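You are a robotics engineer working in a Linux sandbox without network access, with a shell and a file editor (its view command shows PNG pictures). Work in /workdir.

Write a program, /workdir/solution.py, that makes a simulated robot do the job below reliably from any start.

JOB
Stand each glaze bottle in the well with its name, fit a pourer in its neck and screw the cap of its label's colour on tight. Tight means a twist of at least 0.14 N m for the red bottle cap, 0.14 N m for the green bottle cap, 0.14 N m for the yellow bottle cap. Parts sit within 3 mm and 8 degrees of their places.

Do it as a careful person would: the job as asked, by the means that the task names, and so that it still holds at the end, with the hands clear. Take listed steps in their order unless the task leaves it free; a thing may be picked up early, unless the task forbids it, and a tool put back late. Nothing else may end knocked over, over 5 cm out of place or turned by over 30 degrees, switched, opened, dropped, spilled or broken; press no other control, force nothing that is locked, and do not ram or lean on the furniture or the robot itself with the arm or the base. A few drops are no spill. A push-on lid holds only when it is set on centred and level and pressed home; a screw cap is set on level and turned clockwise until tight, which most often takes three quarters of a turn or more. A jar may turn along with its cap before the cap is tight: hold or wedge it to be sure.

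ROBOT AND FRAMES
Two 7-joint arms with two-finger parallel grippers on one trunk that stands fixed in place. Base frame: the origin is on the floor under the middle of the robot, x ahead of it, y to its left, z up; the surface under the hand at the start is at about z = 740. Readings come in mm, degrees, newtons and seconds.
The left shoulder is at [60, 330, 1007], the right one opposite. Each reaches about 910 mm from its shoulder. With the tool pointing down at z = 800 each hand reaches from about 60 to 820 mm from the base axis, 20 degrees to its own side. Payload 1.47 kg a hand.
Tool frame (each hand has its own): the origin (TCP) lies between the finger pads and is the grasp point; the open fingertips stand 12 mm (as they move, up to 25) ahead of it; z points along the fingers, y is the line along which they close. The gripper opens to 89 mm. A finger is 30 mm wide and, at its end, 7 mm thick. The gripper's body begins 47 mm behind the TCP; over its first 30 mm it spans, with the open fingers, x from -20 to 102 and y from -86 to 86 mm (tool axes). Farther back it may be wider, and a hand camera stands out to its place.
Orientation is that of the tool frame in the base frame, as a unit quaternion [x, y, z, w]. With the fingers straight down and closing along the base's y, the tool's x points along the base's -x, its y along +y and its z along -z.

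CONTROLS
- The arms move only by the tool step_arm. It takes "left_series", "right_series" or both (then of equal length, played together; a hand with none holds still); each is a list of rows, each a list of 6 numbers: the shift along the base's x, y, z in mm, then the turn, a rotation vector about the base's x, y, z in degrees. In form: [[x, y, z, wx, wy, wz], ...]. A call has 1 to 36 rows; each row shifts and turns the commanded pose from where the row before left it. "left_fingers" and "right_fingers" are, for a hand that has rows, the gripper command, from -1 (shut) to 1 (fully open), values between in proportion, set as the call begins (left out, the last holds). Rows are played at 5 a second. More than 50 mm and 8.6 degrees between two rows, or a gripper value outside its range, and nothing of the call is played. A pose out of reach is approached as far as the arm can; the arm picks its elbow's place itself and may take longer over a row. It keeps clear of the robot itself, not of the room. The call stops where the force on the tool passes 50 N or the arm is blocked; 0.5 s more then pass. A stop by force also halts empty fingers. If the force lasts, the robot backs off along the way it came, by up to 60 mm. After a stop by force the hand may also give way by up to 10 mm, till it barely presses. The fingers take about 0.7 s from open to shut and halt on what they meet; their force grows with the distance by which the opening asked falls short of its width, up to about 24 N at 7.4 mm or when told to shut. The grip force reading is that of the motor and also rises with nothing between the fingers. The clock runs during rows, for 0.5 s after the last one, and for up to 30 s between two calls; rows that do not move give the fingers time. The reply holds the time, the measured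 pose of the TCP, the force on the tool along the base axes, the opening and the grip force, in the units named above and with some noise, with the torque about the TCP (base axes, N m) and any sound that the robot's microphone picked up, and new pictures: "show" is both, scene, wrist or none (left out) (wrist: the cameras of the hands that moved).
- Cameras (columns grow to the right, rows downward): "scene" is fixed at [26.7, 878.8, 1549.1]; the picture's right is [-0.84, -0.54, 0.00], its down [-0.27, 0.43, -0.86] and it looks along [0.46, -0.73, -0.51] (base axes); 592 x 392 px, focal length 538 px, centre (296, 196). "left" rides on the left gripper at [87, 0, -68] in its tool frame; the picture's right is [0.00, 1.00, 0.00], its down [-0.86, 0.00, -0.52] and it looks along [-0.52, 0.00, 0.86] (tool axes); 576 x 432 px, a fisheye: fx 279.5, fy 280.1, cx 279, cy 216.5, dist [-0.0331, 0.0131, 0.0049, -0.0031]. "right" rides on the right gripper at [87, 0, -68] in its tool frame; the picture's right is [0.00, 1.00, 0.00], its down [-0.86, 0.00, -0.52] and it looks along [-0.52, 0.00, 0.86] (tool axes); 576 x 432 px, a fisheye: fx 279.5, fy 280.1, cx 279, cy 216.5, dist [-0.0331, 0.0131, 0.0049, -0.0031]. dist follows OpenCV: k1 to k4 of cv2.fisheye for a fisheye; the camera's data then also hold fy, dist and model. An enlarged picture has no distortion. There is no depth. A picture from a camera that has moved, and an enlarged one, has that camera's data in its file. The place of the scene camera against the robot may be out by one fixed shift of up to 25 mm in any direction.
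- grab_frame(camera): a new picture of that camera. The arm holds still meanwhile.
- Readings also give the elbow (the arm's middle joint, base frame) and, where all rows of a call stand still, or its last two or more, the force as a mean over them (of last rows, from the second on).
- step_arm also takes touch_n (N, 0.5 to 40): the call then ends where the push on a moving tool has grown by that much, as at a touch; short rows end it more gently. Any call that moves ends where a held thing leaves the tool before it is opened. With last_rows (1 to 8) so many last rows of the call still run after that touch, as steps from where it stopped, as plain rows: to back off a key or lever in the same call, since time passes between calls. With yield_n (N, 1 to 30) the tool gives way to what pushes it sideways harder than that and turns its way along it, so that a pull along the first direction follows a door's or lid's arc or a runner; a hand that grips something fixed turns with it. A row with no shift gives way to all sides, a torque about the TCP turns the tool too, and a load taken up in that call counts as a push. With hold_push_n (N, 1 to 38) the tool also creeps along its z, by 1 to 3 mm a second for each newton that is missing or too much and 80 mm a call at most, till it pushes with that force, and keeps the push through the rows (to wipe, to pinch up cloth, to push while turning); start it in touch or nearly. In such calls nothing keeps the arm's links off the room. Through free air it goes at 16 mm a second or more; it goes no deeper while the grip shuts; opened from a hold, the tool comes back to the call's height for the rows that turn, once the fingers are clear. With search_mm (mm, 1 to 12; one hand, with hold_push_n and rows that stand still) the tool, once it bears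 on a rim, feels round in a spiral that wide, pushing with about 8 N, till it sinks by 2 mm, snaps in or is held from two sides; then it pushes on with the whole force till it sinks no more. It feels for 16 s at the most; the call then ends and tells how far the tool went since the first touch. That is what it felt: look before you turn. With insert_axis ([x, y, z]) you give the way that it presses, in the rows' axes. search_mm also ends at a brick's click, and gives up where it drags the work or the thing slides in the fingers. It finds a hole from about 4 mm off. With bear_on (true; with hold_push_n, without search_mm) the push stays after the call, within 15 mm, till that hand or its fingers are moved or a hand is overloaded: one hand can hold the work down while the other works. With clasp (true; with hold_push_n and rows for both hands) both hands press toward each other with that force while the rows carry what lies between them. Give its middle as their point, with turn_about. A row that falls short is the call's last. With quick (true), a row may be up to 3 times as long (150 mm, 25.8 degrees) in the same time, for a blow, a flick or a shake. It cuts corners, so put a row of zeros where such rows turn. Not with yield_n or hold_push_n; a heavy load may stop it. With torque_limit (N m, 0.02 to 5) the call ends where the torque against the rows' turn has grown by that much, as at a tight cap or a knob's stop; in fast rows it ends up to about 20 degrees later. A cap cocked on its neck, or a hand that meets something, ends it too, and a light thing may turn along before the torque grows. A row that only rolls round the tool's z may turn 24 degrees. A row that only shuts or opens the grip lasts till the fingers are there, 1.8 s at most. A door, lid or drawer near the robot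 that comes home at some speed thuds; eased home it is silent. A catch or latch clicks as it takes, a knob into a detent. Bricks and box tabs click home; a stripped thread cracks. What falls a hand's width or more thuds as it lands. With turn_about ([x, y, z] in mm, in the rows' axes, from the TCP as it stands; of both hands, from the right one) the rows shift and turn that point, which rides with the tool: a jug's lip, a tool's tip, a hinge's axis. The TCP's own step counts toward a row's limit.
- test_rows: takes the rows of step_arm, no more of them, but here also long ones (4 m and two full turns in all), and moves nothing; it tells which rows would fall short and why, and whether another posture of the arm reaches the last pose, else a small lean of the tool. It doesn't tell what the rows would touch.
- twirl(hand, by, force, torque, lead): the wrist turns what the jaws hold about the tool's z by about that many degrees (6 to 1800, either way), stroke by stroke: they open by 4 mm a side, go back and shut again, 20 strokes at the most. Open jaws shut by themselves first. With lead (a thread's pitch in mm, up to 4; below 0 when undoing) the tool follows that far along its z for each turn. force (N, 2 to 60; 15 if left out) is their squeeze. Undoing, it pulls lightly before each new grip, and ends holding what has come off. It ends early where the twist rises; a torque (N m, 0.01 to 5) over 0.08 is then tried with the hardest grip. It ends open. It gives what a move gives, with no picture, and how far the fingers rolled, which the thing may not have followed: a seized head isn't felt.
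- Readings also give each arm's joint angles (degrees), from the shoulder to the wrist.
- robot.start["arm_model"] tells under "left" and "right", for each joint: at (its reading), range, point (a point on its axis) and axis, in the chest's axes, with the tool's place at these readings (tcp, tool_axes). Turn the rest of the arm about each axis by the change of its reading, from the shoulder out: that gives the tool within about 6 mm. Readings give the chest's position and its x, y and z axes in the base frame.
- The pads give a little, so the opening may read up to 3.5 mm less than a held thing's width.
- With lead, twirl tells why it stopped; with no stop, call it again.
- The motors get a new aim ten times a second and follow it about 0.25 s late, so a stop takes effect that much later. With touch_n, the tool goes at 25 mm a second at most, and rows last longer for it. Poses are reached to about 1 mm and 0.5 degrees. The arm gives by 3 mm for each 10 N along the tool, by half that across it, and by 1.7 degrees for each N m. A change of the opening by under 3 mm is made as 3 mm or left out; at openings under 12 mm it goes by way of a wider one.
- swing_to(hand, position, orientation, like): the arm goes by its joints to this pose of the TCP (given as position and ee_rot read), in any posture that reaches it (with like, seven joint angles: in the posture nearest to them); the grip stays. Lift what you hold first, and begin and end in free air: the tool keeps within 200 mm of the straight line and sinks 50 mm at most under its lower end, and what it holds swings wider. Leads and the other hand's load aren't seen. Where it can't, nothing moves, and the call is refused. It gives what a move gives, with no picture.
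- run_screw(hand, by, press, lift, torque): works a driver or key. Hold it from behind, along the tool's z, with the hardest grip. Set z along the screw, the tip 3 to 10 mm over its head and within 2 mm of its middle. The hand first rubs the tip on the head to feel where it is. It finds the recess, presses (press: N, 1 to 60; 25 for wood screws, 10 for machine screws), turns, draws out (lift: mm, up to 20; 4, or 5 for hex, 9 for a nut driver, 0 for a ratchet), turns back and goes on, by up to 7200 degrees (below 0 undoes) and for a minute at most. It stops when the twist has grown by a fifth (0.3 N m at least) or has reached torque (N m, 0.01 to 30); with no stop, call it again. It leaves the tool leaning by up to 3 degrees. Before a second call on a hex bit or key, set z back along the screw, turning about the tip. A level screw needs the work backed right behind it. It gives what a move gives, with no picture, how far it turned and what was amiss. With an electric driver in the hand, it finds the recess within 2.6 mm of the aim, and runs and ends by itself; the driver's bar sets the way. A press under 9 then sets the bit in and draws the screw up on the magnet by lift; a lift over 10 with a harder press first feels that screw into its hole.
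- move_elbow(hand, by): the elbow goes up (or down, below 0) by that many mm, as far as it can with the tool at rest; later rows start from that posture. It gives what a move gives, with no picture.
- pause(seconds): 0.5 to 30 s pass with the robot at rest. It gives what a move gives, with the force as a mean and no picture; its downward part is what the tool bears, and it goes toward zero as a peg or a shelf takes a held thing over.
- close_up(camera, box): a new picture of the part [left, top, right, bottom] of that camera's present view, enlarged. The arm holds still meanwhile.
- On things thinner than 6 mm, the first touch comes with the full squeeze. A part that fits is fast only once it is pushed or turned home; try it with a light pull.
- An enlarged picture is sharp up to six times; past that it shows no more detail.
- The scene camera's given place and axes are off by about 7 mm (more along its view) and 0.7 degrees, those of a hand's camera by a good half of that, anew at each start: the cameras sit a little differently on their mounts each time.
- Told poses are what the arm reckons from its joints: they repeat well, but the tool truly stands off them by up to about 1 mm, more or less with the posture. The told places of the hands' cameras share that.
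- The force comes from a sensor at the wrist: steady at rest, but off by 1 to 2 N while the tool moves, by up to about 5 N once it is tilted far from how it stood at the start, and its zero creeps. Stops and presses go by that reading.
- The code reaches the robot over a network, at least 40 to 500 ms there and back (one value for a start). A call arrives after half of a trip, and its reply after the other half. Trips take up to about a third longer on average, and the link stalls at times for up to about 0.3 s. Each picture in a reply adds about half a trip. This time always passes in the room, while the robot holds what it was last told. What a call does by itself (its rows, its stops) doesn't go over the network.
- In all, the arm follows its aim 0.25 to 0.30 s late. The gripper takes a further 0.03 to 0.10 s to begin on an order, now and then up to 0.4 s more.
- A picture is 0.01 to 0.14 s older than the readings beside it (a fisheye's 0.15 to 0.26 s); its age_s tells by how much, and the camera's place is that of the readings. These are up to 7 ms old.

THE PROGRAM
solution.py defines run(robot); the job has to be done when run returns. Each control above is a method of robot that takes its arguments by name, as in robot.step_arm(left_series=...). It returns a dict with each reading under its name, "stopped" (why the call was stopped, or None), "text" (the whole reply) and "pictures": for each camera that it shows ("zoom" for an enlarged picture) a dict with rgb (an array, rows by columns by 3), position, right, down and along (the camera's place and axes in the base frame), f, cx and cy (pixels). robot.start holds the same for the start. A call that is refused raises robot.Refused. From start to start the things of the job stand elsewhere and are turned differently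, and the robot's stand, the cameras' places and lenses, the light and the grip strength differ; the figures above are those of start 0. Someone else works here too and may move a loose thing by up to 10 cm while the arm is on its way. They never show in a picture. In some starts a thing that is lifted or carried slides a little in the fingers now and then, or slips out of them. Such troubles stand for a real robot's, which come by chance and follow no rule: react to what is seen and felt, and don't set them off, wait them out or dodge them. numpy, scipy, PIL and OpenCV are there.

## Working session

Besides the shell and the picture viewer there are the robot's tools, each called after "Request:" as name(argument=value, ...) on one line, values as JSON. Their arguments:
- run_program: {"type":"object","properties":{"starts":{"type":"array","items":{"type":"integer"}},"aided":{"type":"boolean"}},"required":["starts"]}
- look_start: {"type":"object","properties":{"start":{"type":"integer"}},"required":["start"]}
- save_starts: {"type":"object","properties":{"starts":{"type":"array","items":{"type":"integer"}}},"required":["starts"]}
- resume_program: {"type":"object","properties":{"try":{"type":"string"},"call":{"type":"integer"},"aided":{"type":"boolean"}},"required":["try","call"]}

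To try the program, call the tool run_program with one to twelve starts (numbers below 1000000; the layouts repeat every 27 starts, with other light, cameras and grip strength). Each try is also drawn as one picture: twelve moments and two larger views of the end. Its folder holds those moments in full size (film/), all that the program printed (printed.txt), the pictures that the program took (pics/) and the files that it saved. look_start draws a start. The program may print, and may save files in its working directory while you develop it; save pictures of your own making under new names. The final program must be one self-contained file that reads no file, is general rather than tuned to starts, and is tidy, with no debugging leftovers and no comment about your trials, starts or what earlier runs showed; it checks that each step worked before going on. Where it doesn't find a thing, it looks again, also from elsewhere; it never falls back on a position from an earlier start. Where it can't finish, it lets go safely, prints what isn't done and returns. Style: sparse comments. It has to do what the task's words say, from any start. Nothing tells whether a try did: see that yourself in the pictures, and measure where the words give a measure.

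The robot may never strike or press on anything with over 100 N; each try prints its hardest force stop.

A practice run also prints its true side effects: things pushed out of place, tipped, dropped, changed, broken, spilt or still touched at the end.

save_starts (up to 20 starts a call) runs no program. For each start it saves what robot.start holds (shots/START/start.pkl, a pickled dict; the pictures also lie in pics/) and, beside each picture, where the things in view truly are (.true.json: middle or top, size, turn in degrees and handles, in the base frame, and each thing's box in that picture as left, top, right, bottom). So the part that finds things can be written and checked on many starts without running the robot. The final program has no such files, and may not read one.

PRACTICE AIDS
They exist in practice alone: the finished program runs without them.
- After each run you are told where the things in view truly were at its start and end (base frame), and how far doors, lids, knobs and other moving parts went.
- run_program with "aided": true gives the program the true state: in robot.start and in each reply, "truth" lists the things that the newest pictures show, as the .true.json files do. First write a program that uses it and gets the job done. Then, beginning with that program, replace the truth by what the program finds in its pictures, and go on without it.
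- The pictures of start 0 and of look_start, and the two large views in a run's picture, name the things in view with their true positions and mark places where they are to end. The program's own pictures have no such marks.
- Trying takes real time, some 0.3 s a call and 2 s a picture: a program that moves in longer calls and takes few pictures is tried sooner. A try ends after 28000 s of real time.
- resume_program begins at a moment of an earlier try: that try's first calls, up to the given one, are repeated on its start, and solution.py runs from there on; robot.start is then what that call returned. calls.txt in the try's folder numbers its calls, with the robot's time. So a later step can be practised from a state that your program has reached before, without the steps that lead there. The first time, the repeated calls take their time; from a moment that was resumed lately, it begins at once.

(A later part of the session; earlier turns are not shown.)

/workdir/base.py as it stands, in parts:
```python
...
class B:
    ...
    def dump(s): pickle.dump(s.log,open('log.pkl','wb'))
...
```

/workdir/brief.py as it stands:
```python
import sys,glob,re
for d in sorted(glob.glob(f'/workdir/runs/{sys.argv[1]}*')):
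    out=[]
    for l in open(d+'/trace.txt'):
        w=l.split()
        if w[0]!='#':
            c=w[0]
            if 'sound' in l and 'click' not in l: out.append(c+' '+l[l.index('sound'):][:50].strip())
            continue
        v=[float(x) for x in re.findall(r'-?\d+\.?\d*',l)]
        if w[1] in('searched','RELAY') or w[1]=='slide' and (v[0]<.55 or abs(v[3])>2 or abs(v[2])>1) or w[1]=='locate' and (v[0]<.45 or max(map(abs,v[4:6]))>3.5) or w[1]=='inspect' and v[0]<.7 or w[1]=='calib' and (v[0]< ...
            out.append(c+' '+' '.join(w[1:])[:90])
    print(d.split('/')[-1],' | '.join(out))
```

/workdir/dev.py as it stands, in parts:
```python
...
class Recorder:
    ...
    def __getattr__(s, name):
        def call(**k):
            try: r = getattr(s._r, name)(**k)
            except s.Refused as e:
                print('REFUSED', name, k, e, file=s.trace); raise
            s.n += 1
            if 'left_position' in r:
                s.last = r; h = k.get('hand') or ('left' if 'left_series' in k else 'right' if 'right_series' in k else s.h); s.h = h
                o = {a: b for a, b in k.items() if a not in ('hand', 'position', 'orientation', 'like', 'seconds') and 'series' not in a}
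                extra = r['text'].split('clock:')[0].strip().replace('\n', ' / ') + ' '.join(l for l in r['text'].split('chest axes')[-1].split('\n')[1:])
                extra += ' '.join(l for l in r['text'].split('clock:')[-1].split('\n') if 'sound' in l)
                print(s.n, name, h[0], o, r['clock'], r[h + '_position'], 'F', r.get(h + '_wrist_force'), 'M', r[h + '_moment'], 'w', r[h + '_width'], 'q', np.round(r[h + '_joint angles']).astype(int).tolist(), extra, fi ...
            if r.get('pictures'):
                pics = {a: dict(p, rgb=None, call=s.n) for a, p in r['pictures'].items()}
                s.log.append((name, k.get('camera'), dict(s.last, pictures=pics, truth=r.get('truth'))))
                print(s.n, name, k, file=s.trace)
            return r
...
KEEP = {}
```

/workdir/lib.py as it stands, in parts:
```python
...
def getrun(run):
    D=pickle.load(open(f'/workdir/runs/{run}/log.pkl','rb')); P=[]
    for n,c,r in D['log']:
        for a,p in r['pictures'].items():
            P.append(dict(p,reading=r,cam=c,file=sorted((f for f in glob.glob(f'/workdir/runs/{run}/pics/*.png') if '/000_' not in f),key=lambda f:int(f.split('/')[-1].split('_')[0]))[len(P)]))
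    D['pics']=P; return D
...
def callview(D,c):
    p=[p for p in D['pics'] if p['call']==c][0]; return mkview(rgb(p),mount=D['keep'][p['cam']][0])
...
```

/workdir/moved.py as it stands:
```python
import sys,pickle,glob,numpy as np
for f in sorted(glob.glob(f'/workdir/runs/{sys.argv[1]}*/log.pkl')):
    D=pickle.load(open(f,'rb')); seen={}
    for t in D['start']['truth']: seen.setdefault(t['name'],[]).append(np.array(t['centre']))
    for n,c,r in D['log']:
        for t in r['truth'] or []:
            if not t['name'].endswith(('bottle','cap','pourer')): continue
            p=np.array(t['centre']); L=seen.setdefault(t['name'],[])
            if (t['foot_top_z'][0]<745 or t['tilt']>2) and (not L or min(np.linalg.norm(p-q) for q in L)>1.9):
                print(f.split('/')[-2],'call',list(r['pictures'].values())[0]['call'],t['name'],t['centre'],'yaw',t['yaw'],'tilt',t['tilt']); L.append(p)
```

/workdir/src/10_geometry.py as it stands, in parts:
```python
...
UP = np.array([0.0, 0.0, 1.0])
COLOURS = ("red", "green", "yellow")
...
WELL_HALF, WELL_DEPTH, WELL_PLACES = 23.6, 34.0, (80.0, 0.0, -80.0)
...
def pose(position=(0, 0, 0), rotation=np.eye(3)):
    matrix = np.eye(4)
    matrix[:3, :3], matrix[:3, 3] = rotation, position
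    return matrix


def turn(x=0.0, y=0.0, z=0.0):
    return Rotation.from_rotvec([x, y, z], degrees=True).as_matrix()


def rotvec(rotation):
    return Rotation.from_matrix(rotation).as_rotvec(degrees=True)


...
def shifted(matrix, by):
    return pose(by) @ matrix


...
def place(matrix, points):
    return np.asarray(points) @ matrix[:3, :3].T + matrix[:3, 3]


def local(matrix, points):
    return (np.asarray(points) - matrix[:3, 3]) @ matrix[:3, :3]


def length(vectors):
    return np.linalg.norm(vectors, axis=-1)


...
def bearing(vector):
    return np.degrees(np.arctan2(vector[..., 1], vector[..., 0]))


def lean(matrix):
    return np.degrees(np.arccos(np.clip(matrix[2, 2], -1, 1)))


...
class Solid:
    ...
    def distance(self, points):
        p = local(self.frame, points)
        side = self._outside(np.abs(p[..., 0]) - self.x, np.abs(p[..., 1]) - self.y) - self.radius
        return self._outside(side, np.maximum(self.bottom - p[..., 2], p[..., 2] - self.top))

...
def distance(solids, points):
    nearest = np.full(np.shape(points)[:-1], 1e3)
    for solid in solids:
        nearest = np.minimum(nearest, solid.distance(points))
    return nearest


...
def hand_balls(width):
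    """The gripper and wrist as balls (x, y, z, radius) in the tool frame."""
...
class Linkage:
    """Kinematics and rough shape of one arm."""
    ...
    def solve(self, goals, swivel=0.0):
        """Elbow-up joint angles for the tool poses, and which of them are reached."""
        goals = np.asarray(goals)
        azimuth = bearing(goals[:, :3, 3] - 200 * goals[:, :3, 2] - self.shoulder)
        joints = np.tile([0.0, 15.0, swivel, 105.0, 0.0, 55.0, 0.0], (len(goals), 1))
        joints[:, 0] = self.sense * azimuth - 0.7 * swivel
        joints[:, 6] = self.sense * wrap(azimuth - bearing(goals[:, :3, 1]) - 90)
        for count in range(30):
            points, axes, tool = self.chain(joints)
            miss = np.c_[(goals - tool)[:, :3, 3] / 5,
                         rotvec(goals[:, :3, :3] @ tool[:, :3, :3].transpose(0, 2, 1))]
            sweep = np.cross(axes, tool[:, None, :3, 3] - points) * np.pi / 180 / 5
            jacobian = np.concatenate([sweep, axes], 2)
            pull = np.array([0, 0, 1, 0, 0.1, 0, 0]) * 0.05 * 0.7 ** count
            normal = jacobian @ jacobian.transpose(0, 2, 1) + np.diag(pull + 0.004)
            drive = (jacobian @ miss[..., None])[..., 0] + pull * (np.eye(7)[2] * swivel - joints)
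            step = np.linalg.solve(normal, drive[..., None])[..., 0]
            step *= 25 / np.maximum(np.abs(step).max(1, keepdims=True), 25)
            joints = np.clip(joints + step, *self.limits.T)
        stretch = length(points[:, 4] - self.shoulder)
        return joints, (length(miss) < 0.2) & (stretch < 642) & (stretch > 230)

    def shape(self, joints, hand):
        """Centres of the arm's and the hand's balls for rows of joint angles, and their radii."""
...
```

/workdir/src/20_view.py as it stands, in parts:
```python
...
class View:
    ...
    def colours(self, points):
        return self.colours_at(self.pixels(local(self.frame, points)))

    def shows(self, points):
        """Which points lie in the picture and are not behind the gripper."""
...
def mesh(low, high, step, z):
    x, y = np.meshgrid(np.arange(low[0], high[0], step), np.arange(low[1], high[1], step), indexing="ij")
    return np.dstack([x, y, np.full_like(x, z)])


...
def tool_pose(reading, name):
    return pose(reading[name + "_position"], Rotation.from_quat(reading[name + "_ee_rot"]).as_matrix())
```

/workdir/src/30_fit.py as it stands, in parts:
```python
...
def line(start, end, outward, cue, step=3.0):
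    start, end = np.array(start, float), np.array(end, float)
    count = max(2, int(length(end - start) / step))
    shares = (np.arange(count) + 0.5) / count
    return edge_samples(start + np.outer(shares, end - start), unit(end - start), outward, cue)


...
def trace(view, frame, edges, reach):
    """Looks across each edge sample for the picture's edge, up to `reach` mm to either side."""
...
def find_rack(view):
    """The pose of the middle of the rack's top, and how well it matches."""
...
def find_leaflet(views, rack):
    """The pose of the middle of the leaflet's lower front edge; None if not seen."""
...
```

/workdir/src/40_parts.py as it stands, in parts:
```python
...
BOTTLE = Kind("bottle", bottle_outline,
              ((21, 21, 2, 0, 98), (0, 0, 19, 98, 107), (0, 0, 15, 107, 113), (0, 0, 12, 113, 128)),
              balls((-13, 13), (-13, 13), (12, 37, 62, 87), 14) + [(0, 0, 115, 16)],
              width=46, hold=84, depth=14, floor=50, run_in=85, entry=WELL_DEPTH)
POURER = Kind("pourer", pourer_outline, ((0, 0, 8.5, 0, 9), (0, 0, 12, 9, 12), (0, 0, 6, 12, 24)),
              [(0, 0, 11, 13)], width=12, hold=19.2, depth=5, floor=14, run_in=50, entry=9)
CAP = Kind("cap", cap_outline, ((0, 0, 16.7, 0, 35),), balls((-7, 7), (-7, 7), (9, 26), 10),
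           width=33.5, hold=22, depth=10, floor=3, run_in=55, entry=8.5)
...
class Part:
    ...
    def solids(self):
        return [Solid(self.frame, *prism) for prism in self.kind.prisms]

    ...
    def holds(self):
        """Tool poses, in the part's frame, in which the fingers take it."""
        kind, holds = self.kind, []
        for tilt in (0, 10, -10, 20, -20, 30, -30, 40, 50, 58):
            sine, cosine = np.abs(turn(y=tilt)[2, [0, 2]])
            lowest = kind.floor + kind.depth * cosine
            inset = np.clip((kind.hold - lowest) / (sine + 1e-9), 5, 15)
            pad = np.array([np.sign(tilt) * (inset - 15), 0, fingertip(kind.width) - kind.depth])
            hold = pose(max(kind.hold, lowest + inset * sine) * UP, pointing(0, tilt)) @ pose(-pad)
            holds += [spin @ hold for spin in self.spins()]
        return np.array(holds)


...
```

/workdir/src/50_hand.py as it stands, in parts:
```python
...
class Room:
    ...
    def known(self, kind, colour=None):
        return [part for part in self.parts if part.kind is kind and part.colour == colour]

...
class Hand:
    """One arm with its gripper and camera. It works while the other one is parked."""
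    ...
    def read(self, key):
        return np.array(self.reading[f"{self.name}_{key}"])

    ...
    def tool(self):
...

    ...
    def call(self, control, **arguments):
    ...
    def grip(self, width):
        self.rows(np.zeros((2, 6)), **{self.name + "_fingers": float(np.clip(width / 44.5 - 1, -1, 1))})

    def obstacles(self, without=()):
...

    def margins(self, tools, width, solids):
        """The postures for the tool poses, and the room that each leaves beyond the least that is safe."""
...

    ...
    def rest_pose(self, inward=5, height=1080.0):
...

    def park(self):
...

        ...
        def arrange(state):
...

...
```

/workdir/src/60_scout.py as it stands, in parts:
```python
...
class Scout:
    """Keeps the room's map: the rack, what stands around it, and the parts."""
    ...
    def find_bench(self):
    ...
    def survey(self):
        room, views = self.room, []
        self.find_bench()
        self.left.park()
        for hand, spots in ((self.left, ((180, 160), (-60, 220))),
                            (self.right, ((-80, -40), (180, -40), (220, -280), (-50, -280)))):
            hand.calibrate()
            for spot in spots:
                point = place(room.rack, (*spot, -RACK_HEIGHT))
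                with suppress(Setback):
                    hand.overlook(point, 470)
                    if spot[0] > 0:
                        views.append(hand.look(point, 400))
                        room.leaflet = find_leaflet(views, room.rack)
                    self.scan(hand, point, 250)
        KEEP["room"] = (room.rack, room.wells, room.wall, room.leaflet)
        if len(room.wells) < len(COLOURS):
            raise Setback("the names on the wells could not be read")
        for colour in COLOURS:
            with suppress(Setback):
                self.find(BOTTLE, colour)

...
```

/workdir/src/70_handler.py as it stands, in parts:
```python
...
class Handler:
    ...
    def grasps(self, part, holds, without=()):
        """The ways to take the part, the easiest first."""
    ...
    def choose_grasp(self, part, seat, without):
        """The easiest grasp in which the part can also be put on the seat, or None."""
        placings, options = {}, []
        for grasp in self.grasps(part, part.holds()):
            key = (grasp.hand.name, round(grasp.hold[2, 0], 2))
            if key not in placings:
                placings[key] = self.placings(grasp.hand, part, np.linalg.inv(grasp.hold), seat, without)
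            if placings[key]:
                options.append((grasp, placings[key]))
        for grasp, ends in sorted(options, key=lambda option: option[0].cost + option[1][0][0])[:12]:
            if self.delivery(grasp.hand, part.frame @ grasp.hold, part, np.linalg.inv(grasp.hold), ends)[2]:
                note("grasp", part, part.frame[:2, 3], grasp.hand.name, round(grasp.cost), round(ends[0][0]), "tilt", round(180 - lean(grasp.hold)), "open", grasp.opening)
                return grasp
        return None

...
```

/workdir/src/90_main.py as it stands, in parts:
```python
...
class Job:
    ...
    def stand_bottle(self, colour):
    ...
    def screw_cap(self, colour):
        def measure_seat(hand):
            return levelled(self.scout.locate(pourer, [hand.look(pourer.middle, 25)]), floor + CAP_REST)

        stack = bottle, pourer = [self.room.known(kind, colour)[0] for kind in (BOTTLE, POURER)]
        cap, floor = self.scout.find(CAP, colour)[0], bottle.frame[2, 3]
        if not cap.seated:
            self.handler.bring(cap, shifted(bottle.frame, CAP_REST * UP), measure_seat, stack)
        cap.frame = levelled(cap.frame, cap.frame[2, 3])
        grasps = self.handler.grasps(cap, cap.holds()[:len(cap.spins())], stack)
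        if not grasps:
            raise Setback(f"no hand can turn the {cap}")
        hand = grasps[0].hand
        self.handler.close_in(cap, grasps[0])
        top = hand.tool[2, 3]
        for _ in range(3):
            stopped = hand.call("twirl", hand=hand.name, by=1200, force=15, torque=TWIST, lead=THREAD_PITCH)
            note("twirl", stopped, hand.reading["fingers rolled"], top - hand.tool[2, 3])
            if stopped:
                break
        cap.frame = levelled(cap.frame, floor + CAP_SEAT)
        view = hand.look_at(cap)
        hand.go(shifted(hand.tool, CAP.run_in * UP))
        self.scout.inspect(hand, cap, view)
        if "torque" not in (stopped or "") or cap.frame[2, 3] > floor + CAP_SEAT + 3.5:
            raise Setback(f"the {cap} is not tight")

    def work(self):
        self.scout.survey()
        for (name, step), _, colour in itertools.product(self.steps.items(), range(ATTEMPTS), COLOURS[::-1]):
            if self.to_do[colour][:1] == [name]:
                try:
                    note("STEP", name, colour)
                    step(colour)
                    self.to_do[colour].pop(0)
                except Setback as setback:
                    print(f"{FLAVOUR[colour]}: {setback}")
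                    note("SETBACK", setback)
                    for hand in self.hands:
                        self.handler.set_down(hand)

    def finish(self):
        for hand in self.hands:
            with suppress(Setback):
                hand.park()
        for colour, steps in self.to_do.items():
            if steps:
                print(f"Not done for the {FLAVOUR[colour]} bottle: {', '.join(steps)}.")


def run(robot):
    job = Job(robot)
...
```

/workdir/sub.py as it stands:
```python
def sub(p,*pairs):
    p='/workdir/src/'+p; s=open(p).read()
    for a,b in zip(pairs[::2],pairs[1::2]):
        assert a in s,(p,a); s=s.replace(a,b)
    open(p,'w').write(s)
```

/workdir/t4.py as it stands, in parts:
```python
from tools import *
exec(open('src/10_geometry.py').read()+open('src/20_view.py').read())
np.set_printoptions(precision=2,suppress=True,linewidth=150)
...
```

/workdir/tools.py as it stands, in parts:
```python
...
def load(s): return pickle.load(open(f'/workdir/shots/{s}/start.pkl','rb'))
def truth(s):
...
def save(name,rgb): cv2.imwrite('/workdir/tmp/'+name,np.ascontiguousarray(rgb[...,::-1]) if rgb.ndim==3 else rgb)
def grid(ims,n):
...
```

```bash
cd /workdir; python3 brief.py 020; grep '#' runs/020_start21/trace.txt; grep -B8 -m1 "SETBACK" runs/020_start16/trace.txt | grep '#'; grep -B22 -m1 "SETBACK" runs/020_start16/trace.txt | grep -E '# (locate|slide)'; cat > mock.py <<'EOF'
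"""Offline planner test: a robot that follows commands exactly, with perfect perception."""
import glob,sys,pickle,time,os
os.environ['OMP_NUM_THREADS']=os.environ['OPENBLAS_NUM_THREADS']='1'
from tools import *
exec(''.join(open(f).read() for f in sorted(glob.glob('/workdir/src/*.py'))))
np.set_printoptions(precision=0,suppress=True,linewidth=170)
LOG=[]; KEEP={}
def note(*a): LOG.append(a)
class REC: n=0
class Robot:
    class Refused(Exception): pass
    def __init__(s,start): s.start=start; s.state=dict(start); s.L={h:Linkage(start,h) for h in('left','right')}
    def set(s,h,T,q=None):
        if q is None: q=s.L[h].solve([T])[0][0]
        s.state.update({h+'_position':T[:3,3],h+'_ee_rot':Rotation.from_matrix(T[:3,:3]).as_quat(),h+'_joint angles':q})
    def reply(s,stopped=None): return dict(s.state,stopped=stopped,**{'fingers rolled':1000})
    def pause(s,**k): return s.reply()
    def twirl(s,**k): return s.reply('torque')
    def swing_to(s,hand,position,orientation,like):
        s.set(hand,pose(position,Rotation.from_quat(orientation).as_matrix()),like); return s.reply()
    def step_arm(s,**k):
        for h,H in zip(('left','right'),s.job.hands):
            if h+'_series' in k:
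                T=tool_pose(s.state,h); w=np.sum(k[h+'_series'],0)
                if k.get('touch_n')==10: w[2]+=8
                s.set(h,pose(T[:3,3]+w[:3],turn(*w[3:])@T[:3,:3]))
            if h+'_fingers' in k:
                w=(k[h+'_fingers']+1)*44.5
                s.state[h+'_width']=w or min(s.job.room.parts,key=lambda p:length(place(p.frame,p.kind.hold*UP)-place(T,15*UP))).kind.width
        return s.reply()
Hand.look=lambda *a:None
Scout.locate=lambda s,part,views:part.frame
Scout.measure_slide=lambda s,hand:0.
Scout.inspect=lambda *a:None
def fit(views,outline,arrange,slack,*a): return arrange(np.zeros(len(slack))),1.
ROOMS={}
for f in sorted(glob.glob('/workdir/runs/*/log.pkl'))[30:]:
    n=int(f.split('start')[1].split('/')[0])%27
    if n not in ROOMS and not os.path.exists('/workdir/tmp/rooms.pkl'):
        D=pickle.load(open(f,'rb'))
        if 'room' in D['keep']: ROOMS[n]=D['keep']['room']
if ROOMS: pickle.dump(ROOMS,open('/workdir/tmp/rooms.pkl','wb'))
ROOMS=pickle.load(open('/workdir/tmp/rooms.pkl','rb'))
def make(n):
    S=load(n); R=Robot(S); job=R.job=Job(R); room=job.room; del LOG[:]
    if n%27 in ROOMS: room.rack,room.wells,room.wall,room.leaflet=ROOMS[n%27]
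    else:
        r=find_rack(job.hands[1].first_view)[0]; room.rack=pose((round((r[0,3]-25)/50)*50+25,round((r[1,3]+15)/50)*50-15,786))
        room.wells=dict(zip(COLOURS,WELL_PLACES)); room.wall=420; room.leaflet=room.rack@pose((250,0,-46))
    for t in truth(n):
        w=t['name'].split(); K={'bottle':BOTTLE,'cap':CAP,'pourer':POURER}.get(w[-1])
        if K: room.parts.append(Part(K,{'cherry':'red','apple':'green','chilli':'yellow','white':None}.get(w[0],w[0]),pose((*t['centre'][:2],740),turn(z=t['yaw']))))
    def survey():
        for h in job.hands: h.rack=room.rack; h.park()
    job.scout.survey=survey
    return job
def play(job):
    import io,contextlib
    o=io.StringIO()
    with contextlib.redirect_stdout(o):
        try: job.work()
        except Setback as e: print(e)
        job.finish()
    return sorted(set(o.getvalue().strip().split('\n'))-{''})
def one(a):
    n,seed=a; job=make(n); what=''; t=time.time()
    if seed:
        rng=np.random.default_rng(seed*100+n); p=job.room.parts[rng.integers(9)]
        for _ in range(100):
            f=shifted(p.frame,turn(z=rng.uniform(0,360))[:,0]*rng.uniform(50,100))
            if distance(job.room.solids([p])[1:],f[:3,3]+11*UP)>{BOTTLE:33,CAP:17,POURER:12}[p.kind]+15: p.frame=f; break
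        what=f'{p} {p.frame[:2,3]} rel {p.frame[:2,3]-job.room.rack[:2,3]}'
    out=play(job)
    return n,seed,what,round(time.time()-t),sum(l[0]=='RELAY' for l in LOG),max([l[4]+l[5] for l in LOG if l[0]=='grasp']+[0]),[o for o in out if 'Not done' not in o],any('Not done' in o for o in out)
if __name__=='__main__':
    import multiprocessing as mp
    seeds=eval(sys.argv[1]); ns=eval(sys.argv[2]) if len(sys.argv)>2 else range(27); T=[]
    for r in mp.Pool(os.cpu_count()).imap(one,[(n,s) for s in seeds for n in ns]):
        T.append(r[3])
        if r[4] or r[6]: print(*r,flush=True)
    print(len(T),'runs, seconds',np.percentile(T,(50,100)))
EOF
nproc; python3 -c "
from mock import *
for n,(rack,w,wall,l) in sorted(ROOMS.items()): print(n,wall,(l-rack)[:2,3],round(bearing(l[:3,0])),end='; ')"
```

```text
020_start13 193 locate white pourer 0.0 [ 616.2 -453.89 740. ] [0. 0. 0.]
020_start14 
020_start15 164 slide red bottle 0.73 [ 0.02 0. -4.25] | 282 slide yellow cap 0.69 [-0.02 -0.07 3.14]
020_start16 310 slide green cap 0.47 [-0. -0.4 -0.04] | 317 slide green cap 0.48 [-0. -0.03 0.02] | 320 slide green cap 0.54 [-0.01 0.58 -0.03] | 320 searched green cap [-0.43 3.39 1.68]
020_start17 99 searched yellow bottle [ 0.11 0.56 -0.05]
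020_start18 
020_start19 
020_start21 
020_start23 
020_start24 94 slide yellow bottle 0.72 [-0. 0.07 -5.86]
020_start25 304 locate green cap 0.0 [ 666.94 -236.53 740. ] [0. 0. 0.]
020_start26 341 slide green cap 0.83 [-0.02 0.03 2.27]
   # bench 0.99 [ 624.24 -115.04  783.25] 416.0
   # searched green cap [-0.43  3.39  1.68]
   # inspect green cap 0.9 [ 1.22  2.34  1.19 -1.3   0.58 -0.  ] [576.33 -64.55 893.18]
   # SETBACK the green cap does not sit right
   # locate green pourer 0.75 [574.93 -67.28 870.19] [-0.35 -0.56 -0.  ]
   # slide green cap 0.48 [-0.   -0.03  0.02]
   # slide green cap 0.54 [-0.01  0.58 -0.03]
2
1 414.0 [244. -42.] 3; 4 420.0 [247.  25.] 2; 5 418.0 [211.  52.] -12; 7 430.0 [256.   1.] 0; 8 416.0 [256.   4.] 0; 9 426.0 [250. -34.] -1; 10 416.0 [223.  -5.] -2; 11 416.0 [241.   7.] 1; 13 426.0 [235. -29.] 1; 14 422.0 [ 220. -119.] -1; 15 418.0 [238.  19.] 0; 16 408.0 [256.  -3.] 0; 17 418.0 [226. -25.] 0; 18 418.0 [238.  62.] -5; 19 420.0 [229. -32.] 4; 20 422.0 [256. 121.] 0; 22 424.0 [256.  -1.] 0; 23 422.0 [256.   2.] 0; 24 418.0 [241.  28.] 1; 25 414.0 [244.  29.] 2; 26 418.0 [253. -20.] 0; 
```

```bash
cd /workdir && cat > t21.py <<'EOF'
from mock import *
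np.set_printoptions(precision=1)
job=make(21); L,Rh=job.hands; job.room.wall=416; job.room.parts=[]; job.room.leaflet=None
L.park()
q0=Rh.read('joint angles'); q1=Rh.linkage.solve([Rh.rest_pose()])[0][0]; print(q0,q1,Rh.tool[:3,3])
path=np.linspace(q0,q1,20); c,r=Rh.linkage.shape(path,hand_balls(89))
for i,s in enumerate(Rh.obstacles()):
    g=s.distance(c)-r
    for k in np.flatnonzero(g.min(0)<18): print(i,k,g[::2,k])
job=make(17); job.scout.survey(); room=job.room
for c in COLOURS: job.stand_bottle(c)
p=min(room.known(POURER),key=lambda p:length(p.middle-(594,-68,752)))
G=job.handler.grasps(p,p.holds()); print(len(G),[(g.hand.name,round(g.cost),round(180-lean(g.hold))) for g in G[:5]])
tools=p.frame@p.holds()
for h in job.hands:
    q,m=h.margins(tools,22,h.obstacles([p])); 
    for k in np.argsort(-m)[:3]:
        c,r=h.linkage.shape(q[k:k+1],hand_balls(22)); g=np.array([s.distance(c[0])-1.12*r-1.5 for s in h.obstacles([p])]); i,j=np.unravel_index(g.argmin(),g.shape)
        print(h.name,m[k],'tilt',np.degrees(np.arcsin(tools[k][2,0])),'head',bearing(tools[k][:3,0]),i,hand_balls(22)[j-12])
EOF
python3 t21.py
```

```text
[ 107.8  -41.5  -86.1   99.8  -41.6   85.1 -152.7] [  5.  -34.7  -0.  129.4  -0.   85.3  -0. ] [ 567.6 -348.6 1011.2]
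3 78 [ 17.4  40.7  67.5  92.3 115.6 138.1 159.4 178.5 193.1 200.9]
3 80 [ 17.4  41.5  69.1  96.  121.9 146.6 169.2 187.8 200.2 204.2]
5 0 [-17.6  -2.8  12.3  27.2  41.3  54.3  65.5  74.7  81.5  85.6]
5 12 [ -9.7 -10.9  17.   40.6  59.4  76.6  92.8 107.9 120.8 130.3]
5 13 [ -9.7  -4.4  23.5  47.   65.6  82.2  97.7 111.9 123.9 132.4]
5 14 [ -9.7   4.5  32.4  55.9  74.3  90.2 104.7 117.9 128.7 135.9]
5 15 [ -9.7  14.5  42.3  65.8  84.   99.2 112.9 124.9 134.5 140.2]
5 16 [ -6.2  24.5  52.2  75.7  93.7 108.4 121.3 132.3 140.8 145.2]
5 22 [ -9.7 -11.   17.   40.9  61.   79.7  96.9 112.  123.9 131.8]
5 23 [ -9.7  -4.5  23.5  47.3  67.1  85.1 101.6 115.9 127.  133.9]
5 24 [ -9.7   4.5  32.4  56.2  75.6  92.9 108.4 121.7 131.7 137.3]
5 25 [ -9.7  14.4  42.3  66.   85.1 101.7 116.3 128.6 137.4 141.7]
5 26 [ -6.2  24.4  52.3  75.9  94.7 110.7 124.5 135.8 143.6 146.6]
5 32 [ -9.7 -11.1  17.1  41.3  63.1  83.2 101.1 116.1 127.1 133.3]
5 33 [ -9.7  -4.6  23.5  47.6  69.   88.4 105.6 119.9 130.2 135.4]
5 34 [ -9.7   4.4  32.4  56.4  77.2  95.9 112.2 125.6 134.8 138.8]
5 35 [ -9.7  14.3  42.4  66.3  86.6 104.4 119.9 132.3 140.4 143.1]
5 36 [ -6.3  24.3  52.3  76.2  96.  113.2 127.9 139.4 146.5 148. ]
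5 42 [ -9.7 -11.2  17.1  42.2  65.6  86.9 105.4 120.3 130.3 134.8]
5 43 [ -9.7  -4.7  23.5  48.4  71.2  91.9 109.8 124.  133.3 136.9]
5 44 [ -9.7   4.3  32.5  57.   79.2  99.1 116.2 129.5 137.9 140.3]
5 45 [ -9.7  14.3  42.4  66.8  88.3 107.5 123.7 136.1 143.4 144.6]
5 46 [ -6.3  24.2  52.3  76.5  97.6 116.  131.5 143.  149.4 149.4]
5 52 [ -9.7 -10.3  17.1  43.6  68.4  90.8 109.9 124.5 133.5 136.4]
5 53 [ -9.7  -4.8  23.6  49.6  73.8  95.7 114.1 128.2 136.5 138.4]
5 54 [ -9.7   4.2  32.5  58.   81.6 102.6 120.3 133.5 141.  141.8]
5 55 [ -9.7  14.2  42.4  67.5  90.4 110.7 127.6 139.9 146.4 146. ]
5 56 [ -6.3  24.1  52.3  77.2  99.5 119.  135.2 146.7 152.3 150.8]
5 62 [-17.5  -2.3  25.5  49.2  68.9  87.5 104.9 120.3 132.1 138.9]
5 63 [-17.5   7.7  35.4  59.   78.3  96.1 112.5 126.8 137.4 142.8]
5 64 [-12.6  17.7  45.3  68.9  87.9 104.9 120.4 133.7 143.2 147.4]
5 68 [-17.5  -2.4  25.5  49.5  71.3  91.8 110.3 125.7 136.3 140.9]
5 69 [-17.5   7.6  35.4  59.4  80.5 100.1 117.6 131.9 141.5 144.8]
5 70 [-12.6  17.6  45.3  69.2  89.8 108.6 125.3 138.6 147.1 149.3]
5 74 [ -2.5  27.6  55.   78.3  96.5 112.  126.2 138.7 148.  152.1]
5 76 [ -2.6  27.4  55.   78.9  99.7 118.7 135.3 148.2 155.6 155.9]
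5 78 [  5.4  34.9  61.8  84.8 102.9 118.6 134.  148.2 159.  164. ]
5 80 [  5.4  34.7  61.8  85.4 105.2 124.2 141.9 156.5 165.7 167.2]
5 82 [ 13.4  42.3  68.6  91.3 109.3 124.9 141.3 157.1 169.6 175.6]
5 84 [ 13.4  42.1  68.7  91.9 111.2 130.2 149.  165.3 176.2 178.8]
6 1 [-47.4 -56.  -57.5 -52.  -39.7 -21.3   2.3  30.   60.4  92.2]
6 2 [ -88.3  -97.9 -101.2  -98.1  -88.7  -73.4  -52.7  -27.6    1.    31.7]
6 3 [-87.4 -97.5 -99.2 -92.4 -77.5 -55.3 -26.8   6.5  42.8  80.4]
6 4 [-47.5 -59.2 -62.3 -56.9 -43.3 -22.4   4.7  36.1  70.2 104.8]
6 5 [-20.5 -33.9 -38.8 -35.1 -23.2  -4.   21.1  50.3  81.8 113.3]
6 6 [-12.9 -28.2 -34.9 -33.1 -23.   -5.8  17.3  44.3  73.1 101.6]
6 7 [-21.1 -38.6 -47.4 -47.6 -39.6 -24.5  -3.7  20.8  46.7  71.9]
6 8 [-13.  -32.3 -43.  -45.  -38.8 -25.4  -6.6  15.6  38.9  61.1]
6 9 [  7.1 -13.8 -26.1 -29.7 -25.  -13.3   3.8  23.9  44.9  64.2]
7 3 [  2.  -24.1 -35.6 -40.5  -6.4  26.5  53.4  74.2  94.5 114.3]
7 4 [ 45.8   4.3 -33.9 -47.2 -46.7 -14.6  11.7  38.6  66.   92.1]
7 5 [ 94.4  52.6  10.3 -29.7 -60.3 -51.  -24.9   9.2  42.1  72.4]
7 6 [150.  108.5  66.8  27.4  -8.7 -40.3 -29.7  -2.7  26.1  54.6]
7 7 [217.  175.5 133.6  93.8  57.1  24.7  -1.8 -16.8   0.2  25. ]
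0 []
left -4.267545838416034 tilt 0.0 head -157.0 15 [ 90.   0. -86.  22.]
left -4.776590850269218 tilt 0.0 head -37.00000000000003 1 [-12.   14.5  -4.    3.7]
left -4.83084355946514 tilt 0.0 head 38.00000000000001 1 [-12.  -14.5  -4.    3.7]
right -4.776590851672824 tilt 0.0 head -37.00000000000003 1 [-12.   14.5  21.5   3.7]
right -4.830843559531064 tilt 0.0 head 38.00000000000001 1 [-12.  -14.5  21.5   3.7]
right -5.122574394542706 tilt 0.0 head 22.999999999999993 18 [-47.  -9. -95.  16.]
```

```bash
cd /workdir && cat > t22.py <<'EOF'
from mock import *
np.set_printoptions(precision=0)
for n in range(40):
    job=make(n); L,Rh=job.hands; job.room.wall=420; job.room.parts=[]; job.room.leaflet=None
    c,r=Rh.linkage.shape(Rh.read('joint angles')[None],hand_balls(89))
    g=np.array([s.distance(c[0])-r for s in Rh.obstacles()]); i,j=np.unravel_index(g.argmin(),g.shape)
    if g.min()<25: print(n,round(g.min()),i,j,Rh.read('elbow'),Rh.tool[:3,3],job.room.rack[:2,3])
S=load(21); S2=load(15)
save('a.png',grid([S['pictures']['scene']['rgb'],S['pictures']['right']['rgb'],S2['pictures']['scene']['rgb'],S2['pictures']['right']['rgb']],2))
EOF
python3 t22.py
```

```text
0 -109 6 2 [  69. -471. 1269.] [ 406. -221. 1090.] [525.  35.]
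2 -24 6 2 [ 168. -484. 1238.] [ 566. -335. 1025.] [575. -65.]
3 -31 6 2 [  86. -440. 1282.] [ 425. -183. 1065.] [525. -15.]
4 8 7 2 [  46. -433. 1286.] [ 411. -212. 1029.] [575. -65.]
6 -27 7 2 [  76. -345. 1304.] [ 443. -131. 1022.] [575.  35.]
7 18 7 2 [  90. -412. 1291.] [ 435. -160. 1044.] [575. -65.]
8 16 7 3 [  94. -518. 1235.] [ 419. -271. 1103.] [ 576. -166.]
10 16 7 2 [  43. -392. 1298.] [ 454. -281. 1025.] [575. -65.]
12 -17 5 68 [  33. -174. 1259.] [ 439. -304. 1026.] [575.  35.]
14 0 7 3 [  18. -489. 1255.] [ 378. -267. 1064.] [ 525. -114.]
15 -13 7 3 [  45. -507. 1246.] [ 382. -260. 1077.] [ 624. -114.]
16 18 7 2 [  95. -416. 1290.] [ 436. -158. 1048.] [576. -66.]
18 20 7 2 [  42. -401. 1295.] [ 370. -130. 1084.] [525. -65.]
20 11 7 2 [  47. -412. 1293.] [ 417. -201. 1075.] [575. -65.]
21 -84 6 2 [ 168. -496. 1229.] [ 568. -349. 1011.] [625. -15.]
25 14 7 3 [  86. -437. 1284.] [ 426. -181. 1072.] [575. -65.]
26 8 7 2 [  53. -429. 1288.] [ 415. -204. 1015.] [575. -65.]
27 -110 6 2 [  71. -472. 1268.] [ 406. -222. 1102.] [525.  35.]
29 -12 7 3 [  76. -457. 1276.] [ 415. -204. 1077.] [575. -65.]
30 -31 6 2 [  84. -441. 1282.] [ 424. -186. 1079.] [525. -15.]
31 8 7 3 [  76. -430. 1287.] [ 479. -294. 1010.] [575. -65.]
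32 -1 7 3 [  57. -490. 1258.] [ 394. -243. 1092.] [ 575. -116.]
33 -60 6 2 [  51. -412. 1293.] [ 419. -197. 1029.] [575.  35.]
34 19 7 2 [  92. -408. 1293.] [ 436. -156. 1015.] [575. -65.]
37 9 7 2 [  74. -424. 1289.] [ 481. -296. 1020.] [575. -65.]
39 -85 6 2 [  81. -444. 1281.] [ 420. -194. 1088.] [575.  35.]
```

View /workdir/tmp/a.png

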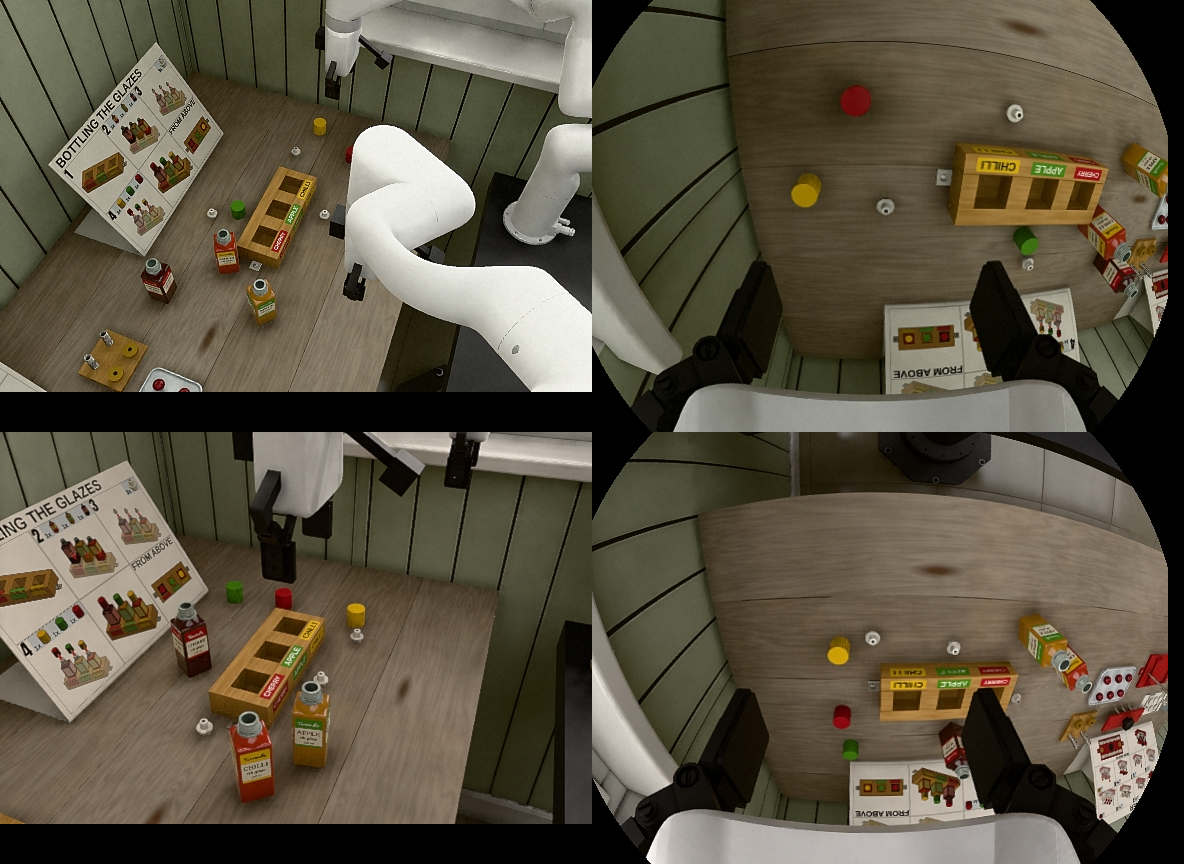

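```bash
cd /workdir && sed -i 's/round((r\[1,3\]+15)\/50)\*50-15/round((r[1,3]-80+15)\/50)*50-15/' mock.py && python3 t21.py | head -12 && python3 t22.py
```

```text
[ 107.8  -41.5  -86.1   99.8  -41.6   85.1 -152.7] [  5.  -34.7  -0.  129.4  -0.   85.3  -0. ] [ 567.6 -348.6 1011.2]
6 2 [ 11.7   2.1  -1.2   1.9  11.3  26.6  47.3  72.4 101.  131.7]
6 3 [ 12.6   2.5   0.8   7.6  22.5  44.7  73.2 106.5 142.8 180.4]
7 3 [  5.9 -22.1 -33.3 -33.3   2.8  42.4  80.8 117.4 151.4 182.5]
7 4 [ 59.9  19.   -6.8  -3.9   9.7  37.4  73.2 109.9 145.  177.4]
0 []
left -4.267545838416034 tilt 0.0 head -157.0 15 [ 90.   0. -86.  22.]
left -4.776590850269218 tilt 0.0 head -37.00000000000003 1 [-12.   14.5  -4.    3.7]
left -4.83084355946514 tilt 0.0 head 38.00000000000001 1 [-12.  -14.5  -4.    3.7]
right -4.776590851672824 tilt 0.0 head -37.00000000000003 1 [-12.   14.5  21.5   3.7]
right -4.830843559531064 tilt 0.0 head 38.00000000000001 1 [-12.  -14.5  21.5   3.7]
right -5.122574394542706 tilt 0.0 head 22.999999999999993 18 [-47.  -9. -95.  16.]
0 -14 7 3 [  69. -471. 1269.] [ 406. -221. 1090.] [525. -65.]
4 8 7 2 [  46. -433. 1286.] [ 411. -212. 1029.] [575. -65.]
7 18 7 2 [  90. -412. 1291.] [ 435. -160. 1044.] [575. -65.]
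8 16 7 3 [  94. -518. 1235.] [ 419. -271. 1103.] [ 576. -166.]
10 16 7 2 [  43. -392. 1298.] [ 454. -281. 1025.] [575. -65.]
14 0 7 3 [  18. -489. 1255.] [ 378. -267. 1064.] [ 525. -114.]
15 -13 7 3 [  45. -507. 1246.] [ 382. -260. 1077.] [ 624. -114.]
16 18 7 2 [  95. -416. 1290.] [ 436. -158. 1048.] [576. -66.]
18 20 7 2 [  42. -401. 1295.] [ 370. -130. 1084.] [525. -65.]
20 11 7 2 [  47. -412. 1293.] [ 417. -201. 1075.] [575. -65.]
21 7 7 3 [ 168. -496. 1229.] [ 568. -349. 1011.] [ 625. -115.]
25 14 7 3 [  86. -437. 1284.] [ 426. -181. 1072.] [575. -65.]
26 8 7 2 [  53. -429. 1288.] [ 415. -204. 1015.] [575. -65.]
27 -16 7 3 [  71. -472. 1268.] [ 406. -222. 1102.] [525. -65.]
31 8 7 3 [  76. -430. 1287.] [ 479. -294. 1010.] [575. -65.]
32 -1 7 3 [  57. -490. 1258.] [ 394. -243. 1092.] [ 575. -116.]
33 11 7 2 [  51. -412. 1293.] [ 419. -197. 1029.] [575. -65.]
34 19 7 2 [  92. -408. 1293.] [ 436. -156. 1015.] [575. -65.]
37 9 7 2 [  74. -424. 1289.] [ 481. -296. 1020.] [575. -65.]
39 1 7 3 [  81. -444. 1281.] [ 420. -194. 1088.] [575. -65.]
```

```bash
cd /workdir && sed -i "s/turn(z=t\['yaw'\]))))/turn(z=t['yaw']*(K is BOTTLE)))))/" mock.py && cat > t21.py <<'EOF'
from mock import *
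np.set_printoptions(precision=1)
job=make(17); job.scout.survey(); room=job.room
for c in COLOURS: job.stand_bottle(c)
p=min(room.known(POURER),key=lambda p:length(p.middle-(594,-68,752)))
tools=p.frame@p.holds(); h=job.hands[1]
q,m=h.margins(tools,22,h.obstacles([p])); 
for k in range(len(tools)):
    if round(bearing(tools[k][:3,0]))%180==0:
        c,r=h.linkage.shape(q[k:k+1],hand_balls(22)); g=np.array([s.distance(c[0])-1.12*r-1.5 for s in h.obstacles([p])]); i,j=np.unravel_index(g.argmin(),g.shape)
        print(round(m[k],1),'tilt',round(np.degrees(np.arcsin(tools[k][2,0]))),'head',round(bearing(tools[k][:3,0])),i,j,hand_balls(22)[j-12],q[k].round())
EOF
python3 t21.py
```

```text
-8.6 tilt 0 head 0 18 118 [-47.  -9. -95.  16.] [26. 37.  0. 97.  0. 46. 26.]
-20.0 tilt 0 head 180 17 128 [ 90.   0. -86.  22.] [  26.   37.    0.   97.    0.   46. -154.]
-17.9 tilt 10 head 0 17 118 [-47.  -9. -95.  16.] [ 28.  33.  -1. 106.  -8.  32.  33.]
-24.7 tilt 10 head 180 18 128 [ 90.   0. -86.  22.] [  25.   42.    0.   86.    5.   61. -158.]
-8.4 tilt -10 head 0 1 17 [-12.   14.5  21.5   3.7] [25. 42.  0. 86.  5. 61. 22.]
-21.1 tilt -10 head 180 15 128 [ 90.   0. -86.  22.] [  28.   33.   -1.  106.   -8.   32. -147.]
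-22.7 tilt 20 head 0 16 120 [-47.   9. -95.  16.] [ 30.  30.  -3. 115. -24.  19.  49.]
-12.0 tilt 20 head 180 18 128 [ 90.   0. -86.  22.] [  23.   52.    1.   69.    7.   78. -159.]
-7.7 tilt -20 head 0 1 17 [-12.   14.5  21.5   3.7] [23. 52.  1. 69.  7. 78. 21.]
-18.9 tilt -20 head 180 18 114 [  13.    0. -115.   25.] [  29.   30.   -3.  115.  -24.   19. -131.]
-33.3 tilt 30 head 0 18 108 [ -13.    0. -115.   25.] [ 31.  30.  -6. 117. -59.  11.  82.]
-inf tilt 30 head 180 1 52 [ 12.  -14.5  21.5   3.7] [  21.   69.    1.   40.   10.  100. -159.]
-inf tilt -30 head 0 1 17 [-12.   14.5  21.5   3.7] [ 21.  69.   1.  40.  10. 100.  21.]
-33.3 tilt -30 head 180 18 114 [  13.    0. -115.   25.] [ 31.  30.  -6. 117. -59.  11. -98.]
-30.9 tilt 40 head 0 15 99 [-10. -11. -90.  22.] [ 28.  29.  -2. 116. -99.  16. 121.]
-inf tilt 40 head 180 1 32 [  0.  -14.5  21.5   3.7] [  19.   89.    9.    5.    6.  122. -155.]
-35.2 tilt 50 head 0 15 91 [ -8. -12. -65.  17.] [  31.   29.   -1.  119. -121.   26.  144.]
-inf tilt 50 head -180 1 18 [-12.   14.5  15.    3.7] [  18.   90.   11.    5.    7.  128. -154.]
-37.3 tilt 58 head 0 15 103 [ 13. -11. -90.  22.] [  34.   30.   -1.  123. -129.   37.  155.]
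-inf tilt 58 head -180 1 22 [ -6.  -14.5  21.5   3.7] [  16.   91.   13.    6.    8.  133. -153.]
```

```bash
cd /workdir && python3 - <<'EOF'
from sub import sub
sub('40_parts.py','''        for tilt in (0, 10, -10, 20, -20, 30, -30, 40, 50, 58):
''','''        for tilt in (0, 10, -10, 20, -20, 30, -30, 40, 50, 58) + (5, -5) * (kind is not BOTTLE):
''','''            inset = np.clip((kind.hold - lowest) / (sine + 1e-9), 5, 15)
''','''            # How far from the pad's lower side the part is held; the slightest tilt serves close to a wall.
            inset = 22 if abs(tilt) == 5 else np.clip((kind.hold - lowest) / (sine + 1e-9), 6, 15)
''')
sub('60_scout.py','''        self.find_bench()
        self.left.park()
''','''        for hand in self.hands:
            with suppress(Setback):
                hand.call("move_elbow", hand=hand.name, by=150)
        self.find_bench()
        self.left.park()
''')
EOF
sed -i 's/        for h in job.hands: h.rack=room.rack; h.park()/        for h in job.hands: h.rack=room.rack; R.set(h.name,h.tool); h.call("pause"); h.parking=h.read("joint angles")\n        for h in job.hands: h.park()/' mock.py
python3 moved.py 019; python3 moved.py 020; time python3 mock.py "[0]"
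```

```text
019_start11 call 223 white pourer [704.0, -509.0, 752.0] yaw 171.0 tilt 0
019_start20 call 82 chilli glaze bottle [757.0, 59.0, 804.0] yaw 74.0 tilt 0
019_start20 call 244 white pourer [456.0, -325.0, 752.0] yaw -72.0 tilt 0
019_start20 call 312 white pourer [435.0, 15.0, 752.0] yaw 61.0 tilt 0
019_start22 call 118 apple glaze bottle [725.0, -354.0, 804.0] yaw -180.0 tilt 0
019_start22 call 200 white pourer [575.0, -276.0, 919.0] yaw 2.0 tilt 3
019_start22 call 275 yellow bottle cap [613.0, -516.0, 757.0] yaw -23.0 tilt 0
019_start4 call 171 white pourer [637.0, -178.0, 932.0] yaw -123.0 tilt 3
019_start4 call 179 white pourer [577.0, -145.0, 892.0] yaw -93.0 tilt 3
019_start4 call 322 green bottle cap [578.0, -68.0, 950.0] yaw 108.0 tilt 3
019_start4 call 331 green bottle cap [436.0, -65.0, 757.0] yaw 123.0 tilt 0
019_start9 call 256 white pourer [578.0, -34.0, 891.0] yaw 60.0 tilt 7
019_start9 call 260 white pourer [576.0, -34.0, 942.0] yaw 62.0 tilt 7
019_start9 call 264 white pourer [439.0, -33.0, 802.0] yaw 61.0 tilt 7
019_start9 call 273 white pourer [438.0, -33.0, 752.0] yaw 60.0 tilt 0
020_start13 call 193 white pourer [575.0, -513.0, 752.0] yaw 160.0 tilt 0
020_start25 call 304 green bottle cap [598.0, -280.0, 757.0] yaw 51.0 tilt 0
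020_start26 call 143 cherry glaze bottle [705.0, -44.0, 804.0] yaw 30.0 tilt 0
20 0  72 1 67 [] False
27 runs, seconds [24. 72.]
real	6m2.321s
user	11m19.390s
sys	0m0.363s
```

```bash
cd /workdir && cat > t23.py <<'EOF'
from mock import *
import cProfile,pstats
job=make(4); cProfile.run('play(job)','tmp/prof'); pstats.Stats('tmp/prof').sort_stats('cumtime').print_stats(22)
EOF
python3 t23.py | grep -E "string|ncalls" | cut -c1-110
```

```text
   ncalls  tottime  percall  cumtime  percall filename:lineno(function)
        1    0.000    0.000   29.766   29.766 <string>:1(<module>)
        1    0.000    0.000   29.701   29.701 <string>:1354(work)
        9    0.002    0.000   27.570    3.063 <string>:1267(bring)
      174    0.056    0.000   23.801    0.137 <string>:1103(costs)
      666    0.028    0.000   23.478    0.035 <string>:801(margins)
        9    0.005    0.001   22.504    2.500 <string>:1144(choose_grasp)
      865    1.990    0.002   21.394    0.025 <string>:181(solve)
      126    0.010    0.000   13.951    0.111 <string>:1128(placings)
        3    0.000    0.000   11.872    3.957 <string>:1327(screw_cap)
        3    0.000    0.000   10.293    3.431 <string>:1317(fit_pourer)
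       12    0.006    0.000    9.920    0.827 <string>:1118(grasps)
    26871    5.632    0.000    9.911    0.000 <string>:168(chain)
        3    0.000    0.000    7.394    2.465 <string>:1306(stand_bottle)
    34593    0.908    0.000    5.990    0.000 <string>:102(distance)
    26964    1.433    0.000    5.833    0.000 <string>:33(rotvec)
      666    0.096    0.000    5.467    0.008 <string>:112(distance)
    69186    4.024    0.000    4.024    0.000 <string>:107(_outside)
        9    0.000    0.000    3.220    0.358 <string>:1250(put)
        9    0.000    0.000    2.421    0.269 <string>:1203(carry)
       12    0.001    0.000    2.220    0.185 <string>:1169(close_in)
```

```bash
cd /workdir && python3 - <<'EOF'
from sub import sub
sub('10_geometry.py','''            miss = np.c_[(goals - tool)[:, :3, 3] / 5,
                         rotvec(goals[:, :3, :3] @ tool[:, :3, :3].transpose(0, 2, 1))]
''','''            twist = np.cross(tool[:, :3, :3], goals[:, :3, :3], axis=1).sum(2) / 2
            miss = np.c_[(goals - tool)[:, :3, 3] / 5, np.degrees(twist)]
''','for count in range(30):','for count in range(24):','0.05 * 0.7 ** count','0.05 * 0.64 ** count')
sub('70_handler.py','''        placings, options = {}, []
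        for grasp in self.grasps(part, part.holds()):
''','''        def total(option):
            return option[0].cost + option[1][0][0]

        placings, options = {}, []
        for grasp in self.grasps(part, part.holds()):
            if len(options) >= 12 and grasp.cost > min(map(total, options)) / 2:
                break
''','key=lambda option: option[0].cost + option[1][0][0])[:12]','key=total)[:12]')
EOF
time python3 mock.py "[0,1,2]"
```

```text
20 0  46 1 67 [] False
20 1 green bottle [686. 266.] rel [110. 331.] 34 1 67 [] False
20 2 green cap [ 460. -124.] rel [-115.  -59.] 34 1 67 [] False
81 runs, seconds [10. 46.]
real	8m5.333s
user	15m40.476s
sys	0m0.312s
```

```bash
cd /workdir && (nice -n 19 python3 mock.py "range(3,11)" > tmp/mock1.txt 2>&1 &) ; cat > t24.py <<'EOF'
from lib import *
import re,sys
def leaf_views(run):
    D=getrun(run); V=[]
    for l in open(f'runs/{run}/trace.txt'):
        if 'STEP' in l: break
        m=re.match(r"(\d+) close_up .*\[(\d+), (\d+), (\d+)",l)
        if m and int(m[4])-int(m[2])==340: V.append(callview(D,int(m[1])))
    return D,V
if __name__=='__main__':
  ims=[]
  for run in sys.argv[1:]:
    D,V=leaf_views(run); rack,_,_,L=D['keep']['room']; L=find_leaflet(V,rack)
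    P=place(rack,mesh((100,-380),(460,380),2.,-46))[::-1,::-1]
    for v in V:
        im=np.ascontiguousarray((255*np.clip(v.colours(P)/255,0,1)**.7*np.where(v.shows(P),1,.3)[...,None]).astype(np.uint8))
        a,b=[(int((380-q[1])/2),int((460-q[0])/2)) for q in local(rack,place(L,[(0,-210,0),(0,210,0)]))]
        cv2.line(im,a,b,(255,0,0),1); ims.append(im)
  save('a.png',grid(ims,3))
EOF
python3 t24.py 019_start5 020_start14 019_start20 020_start18 019_start7
```

```text
(no output)
```

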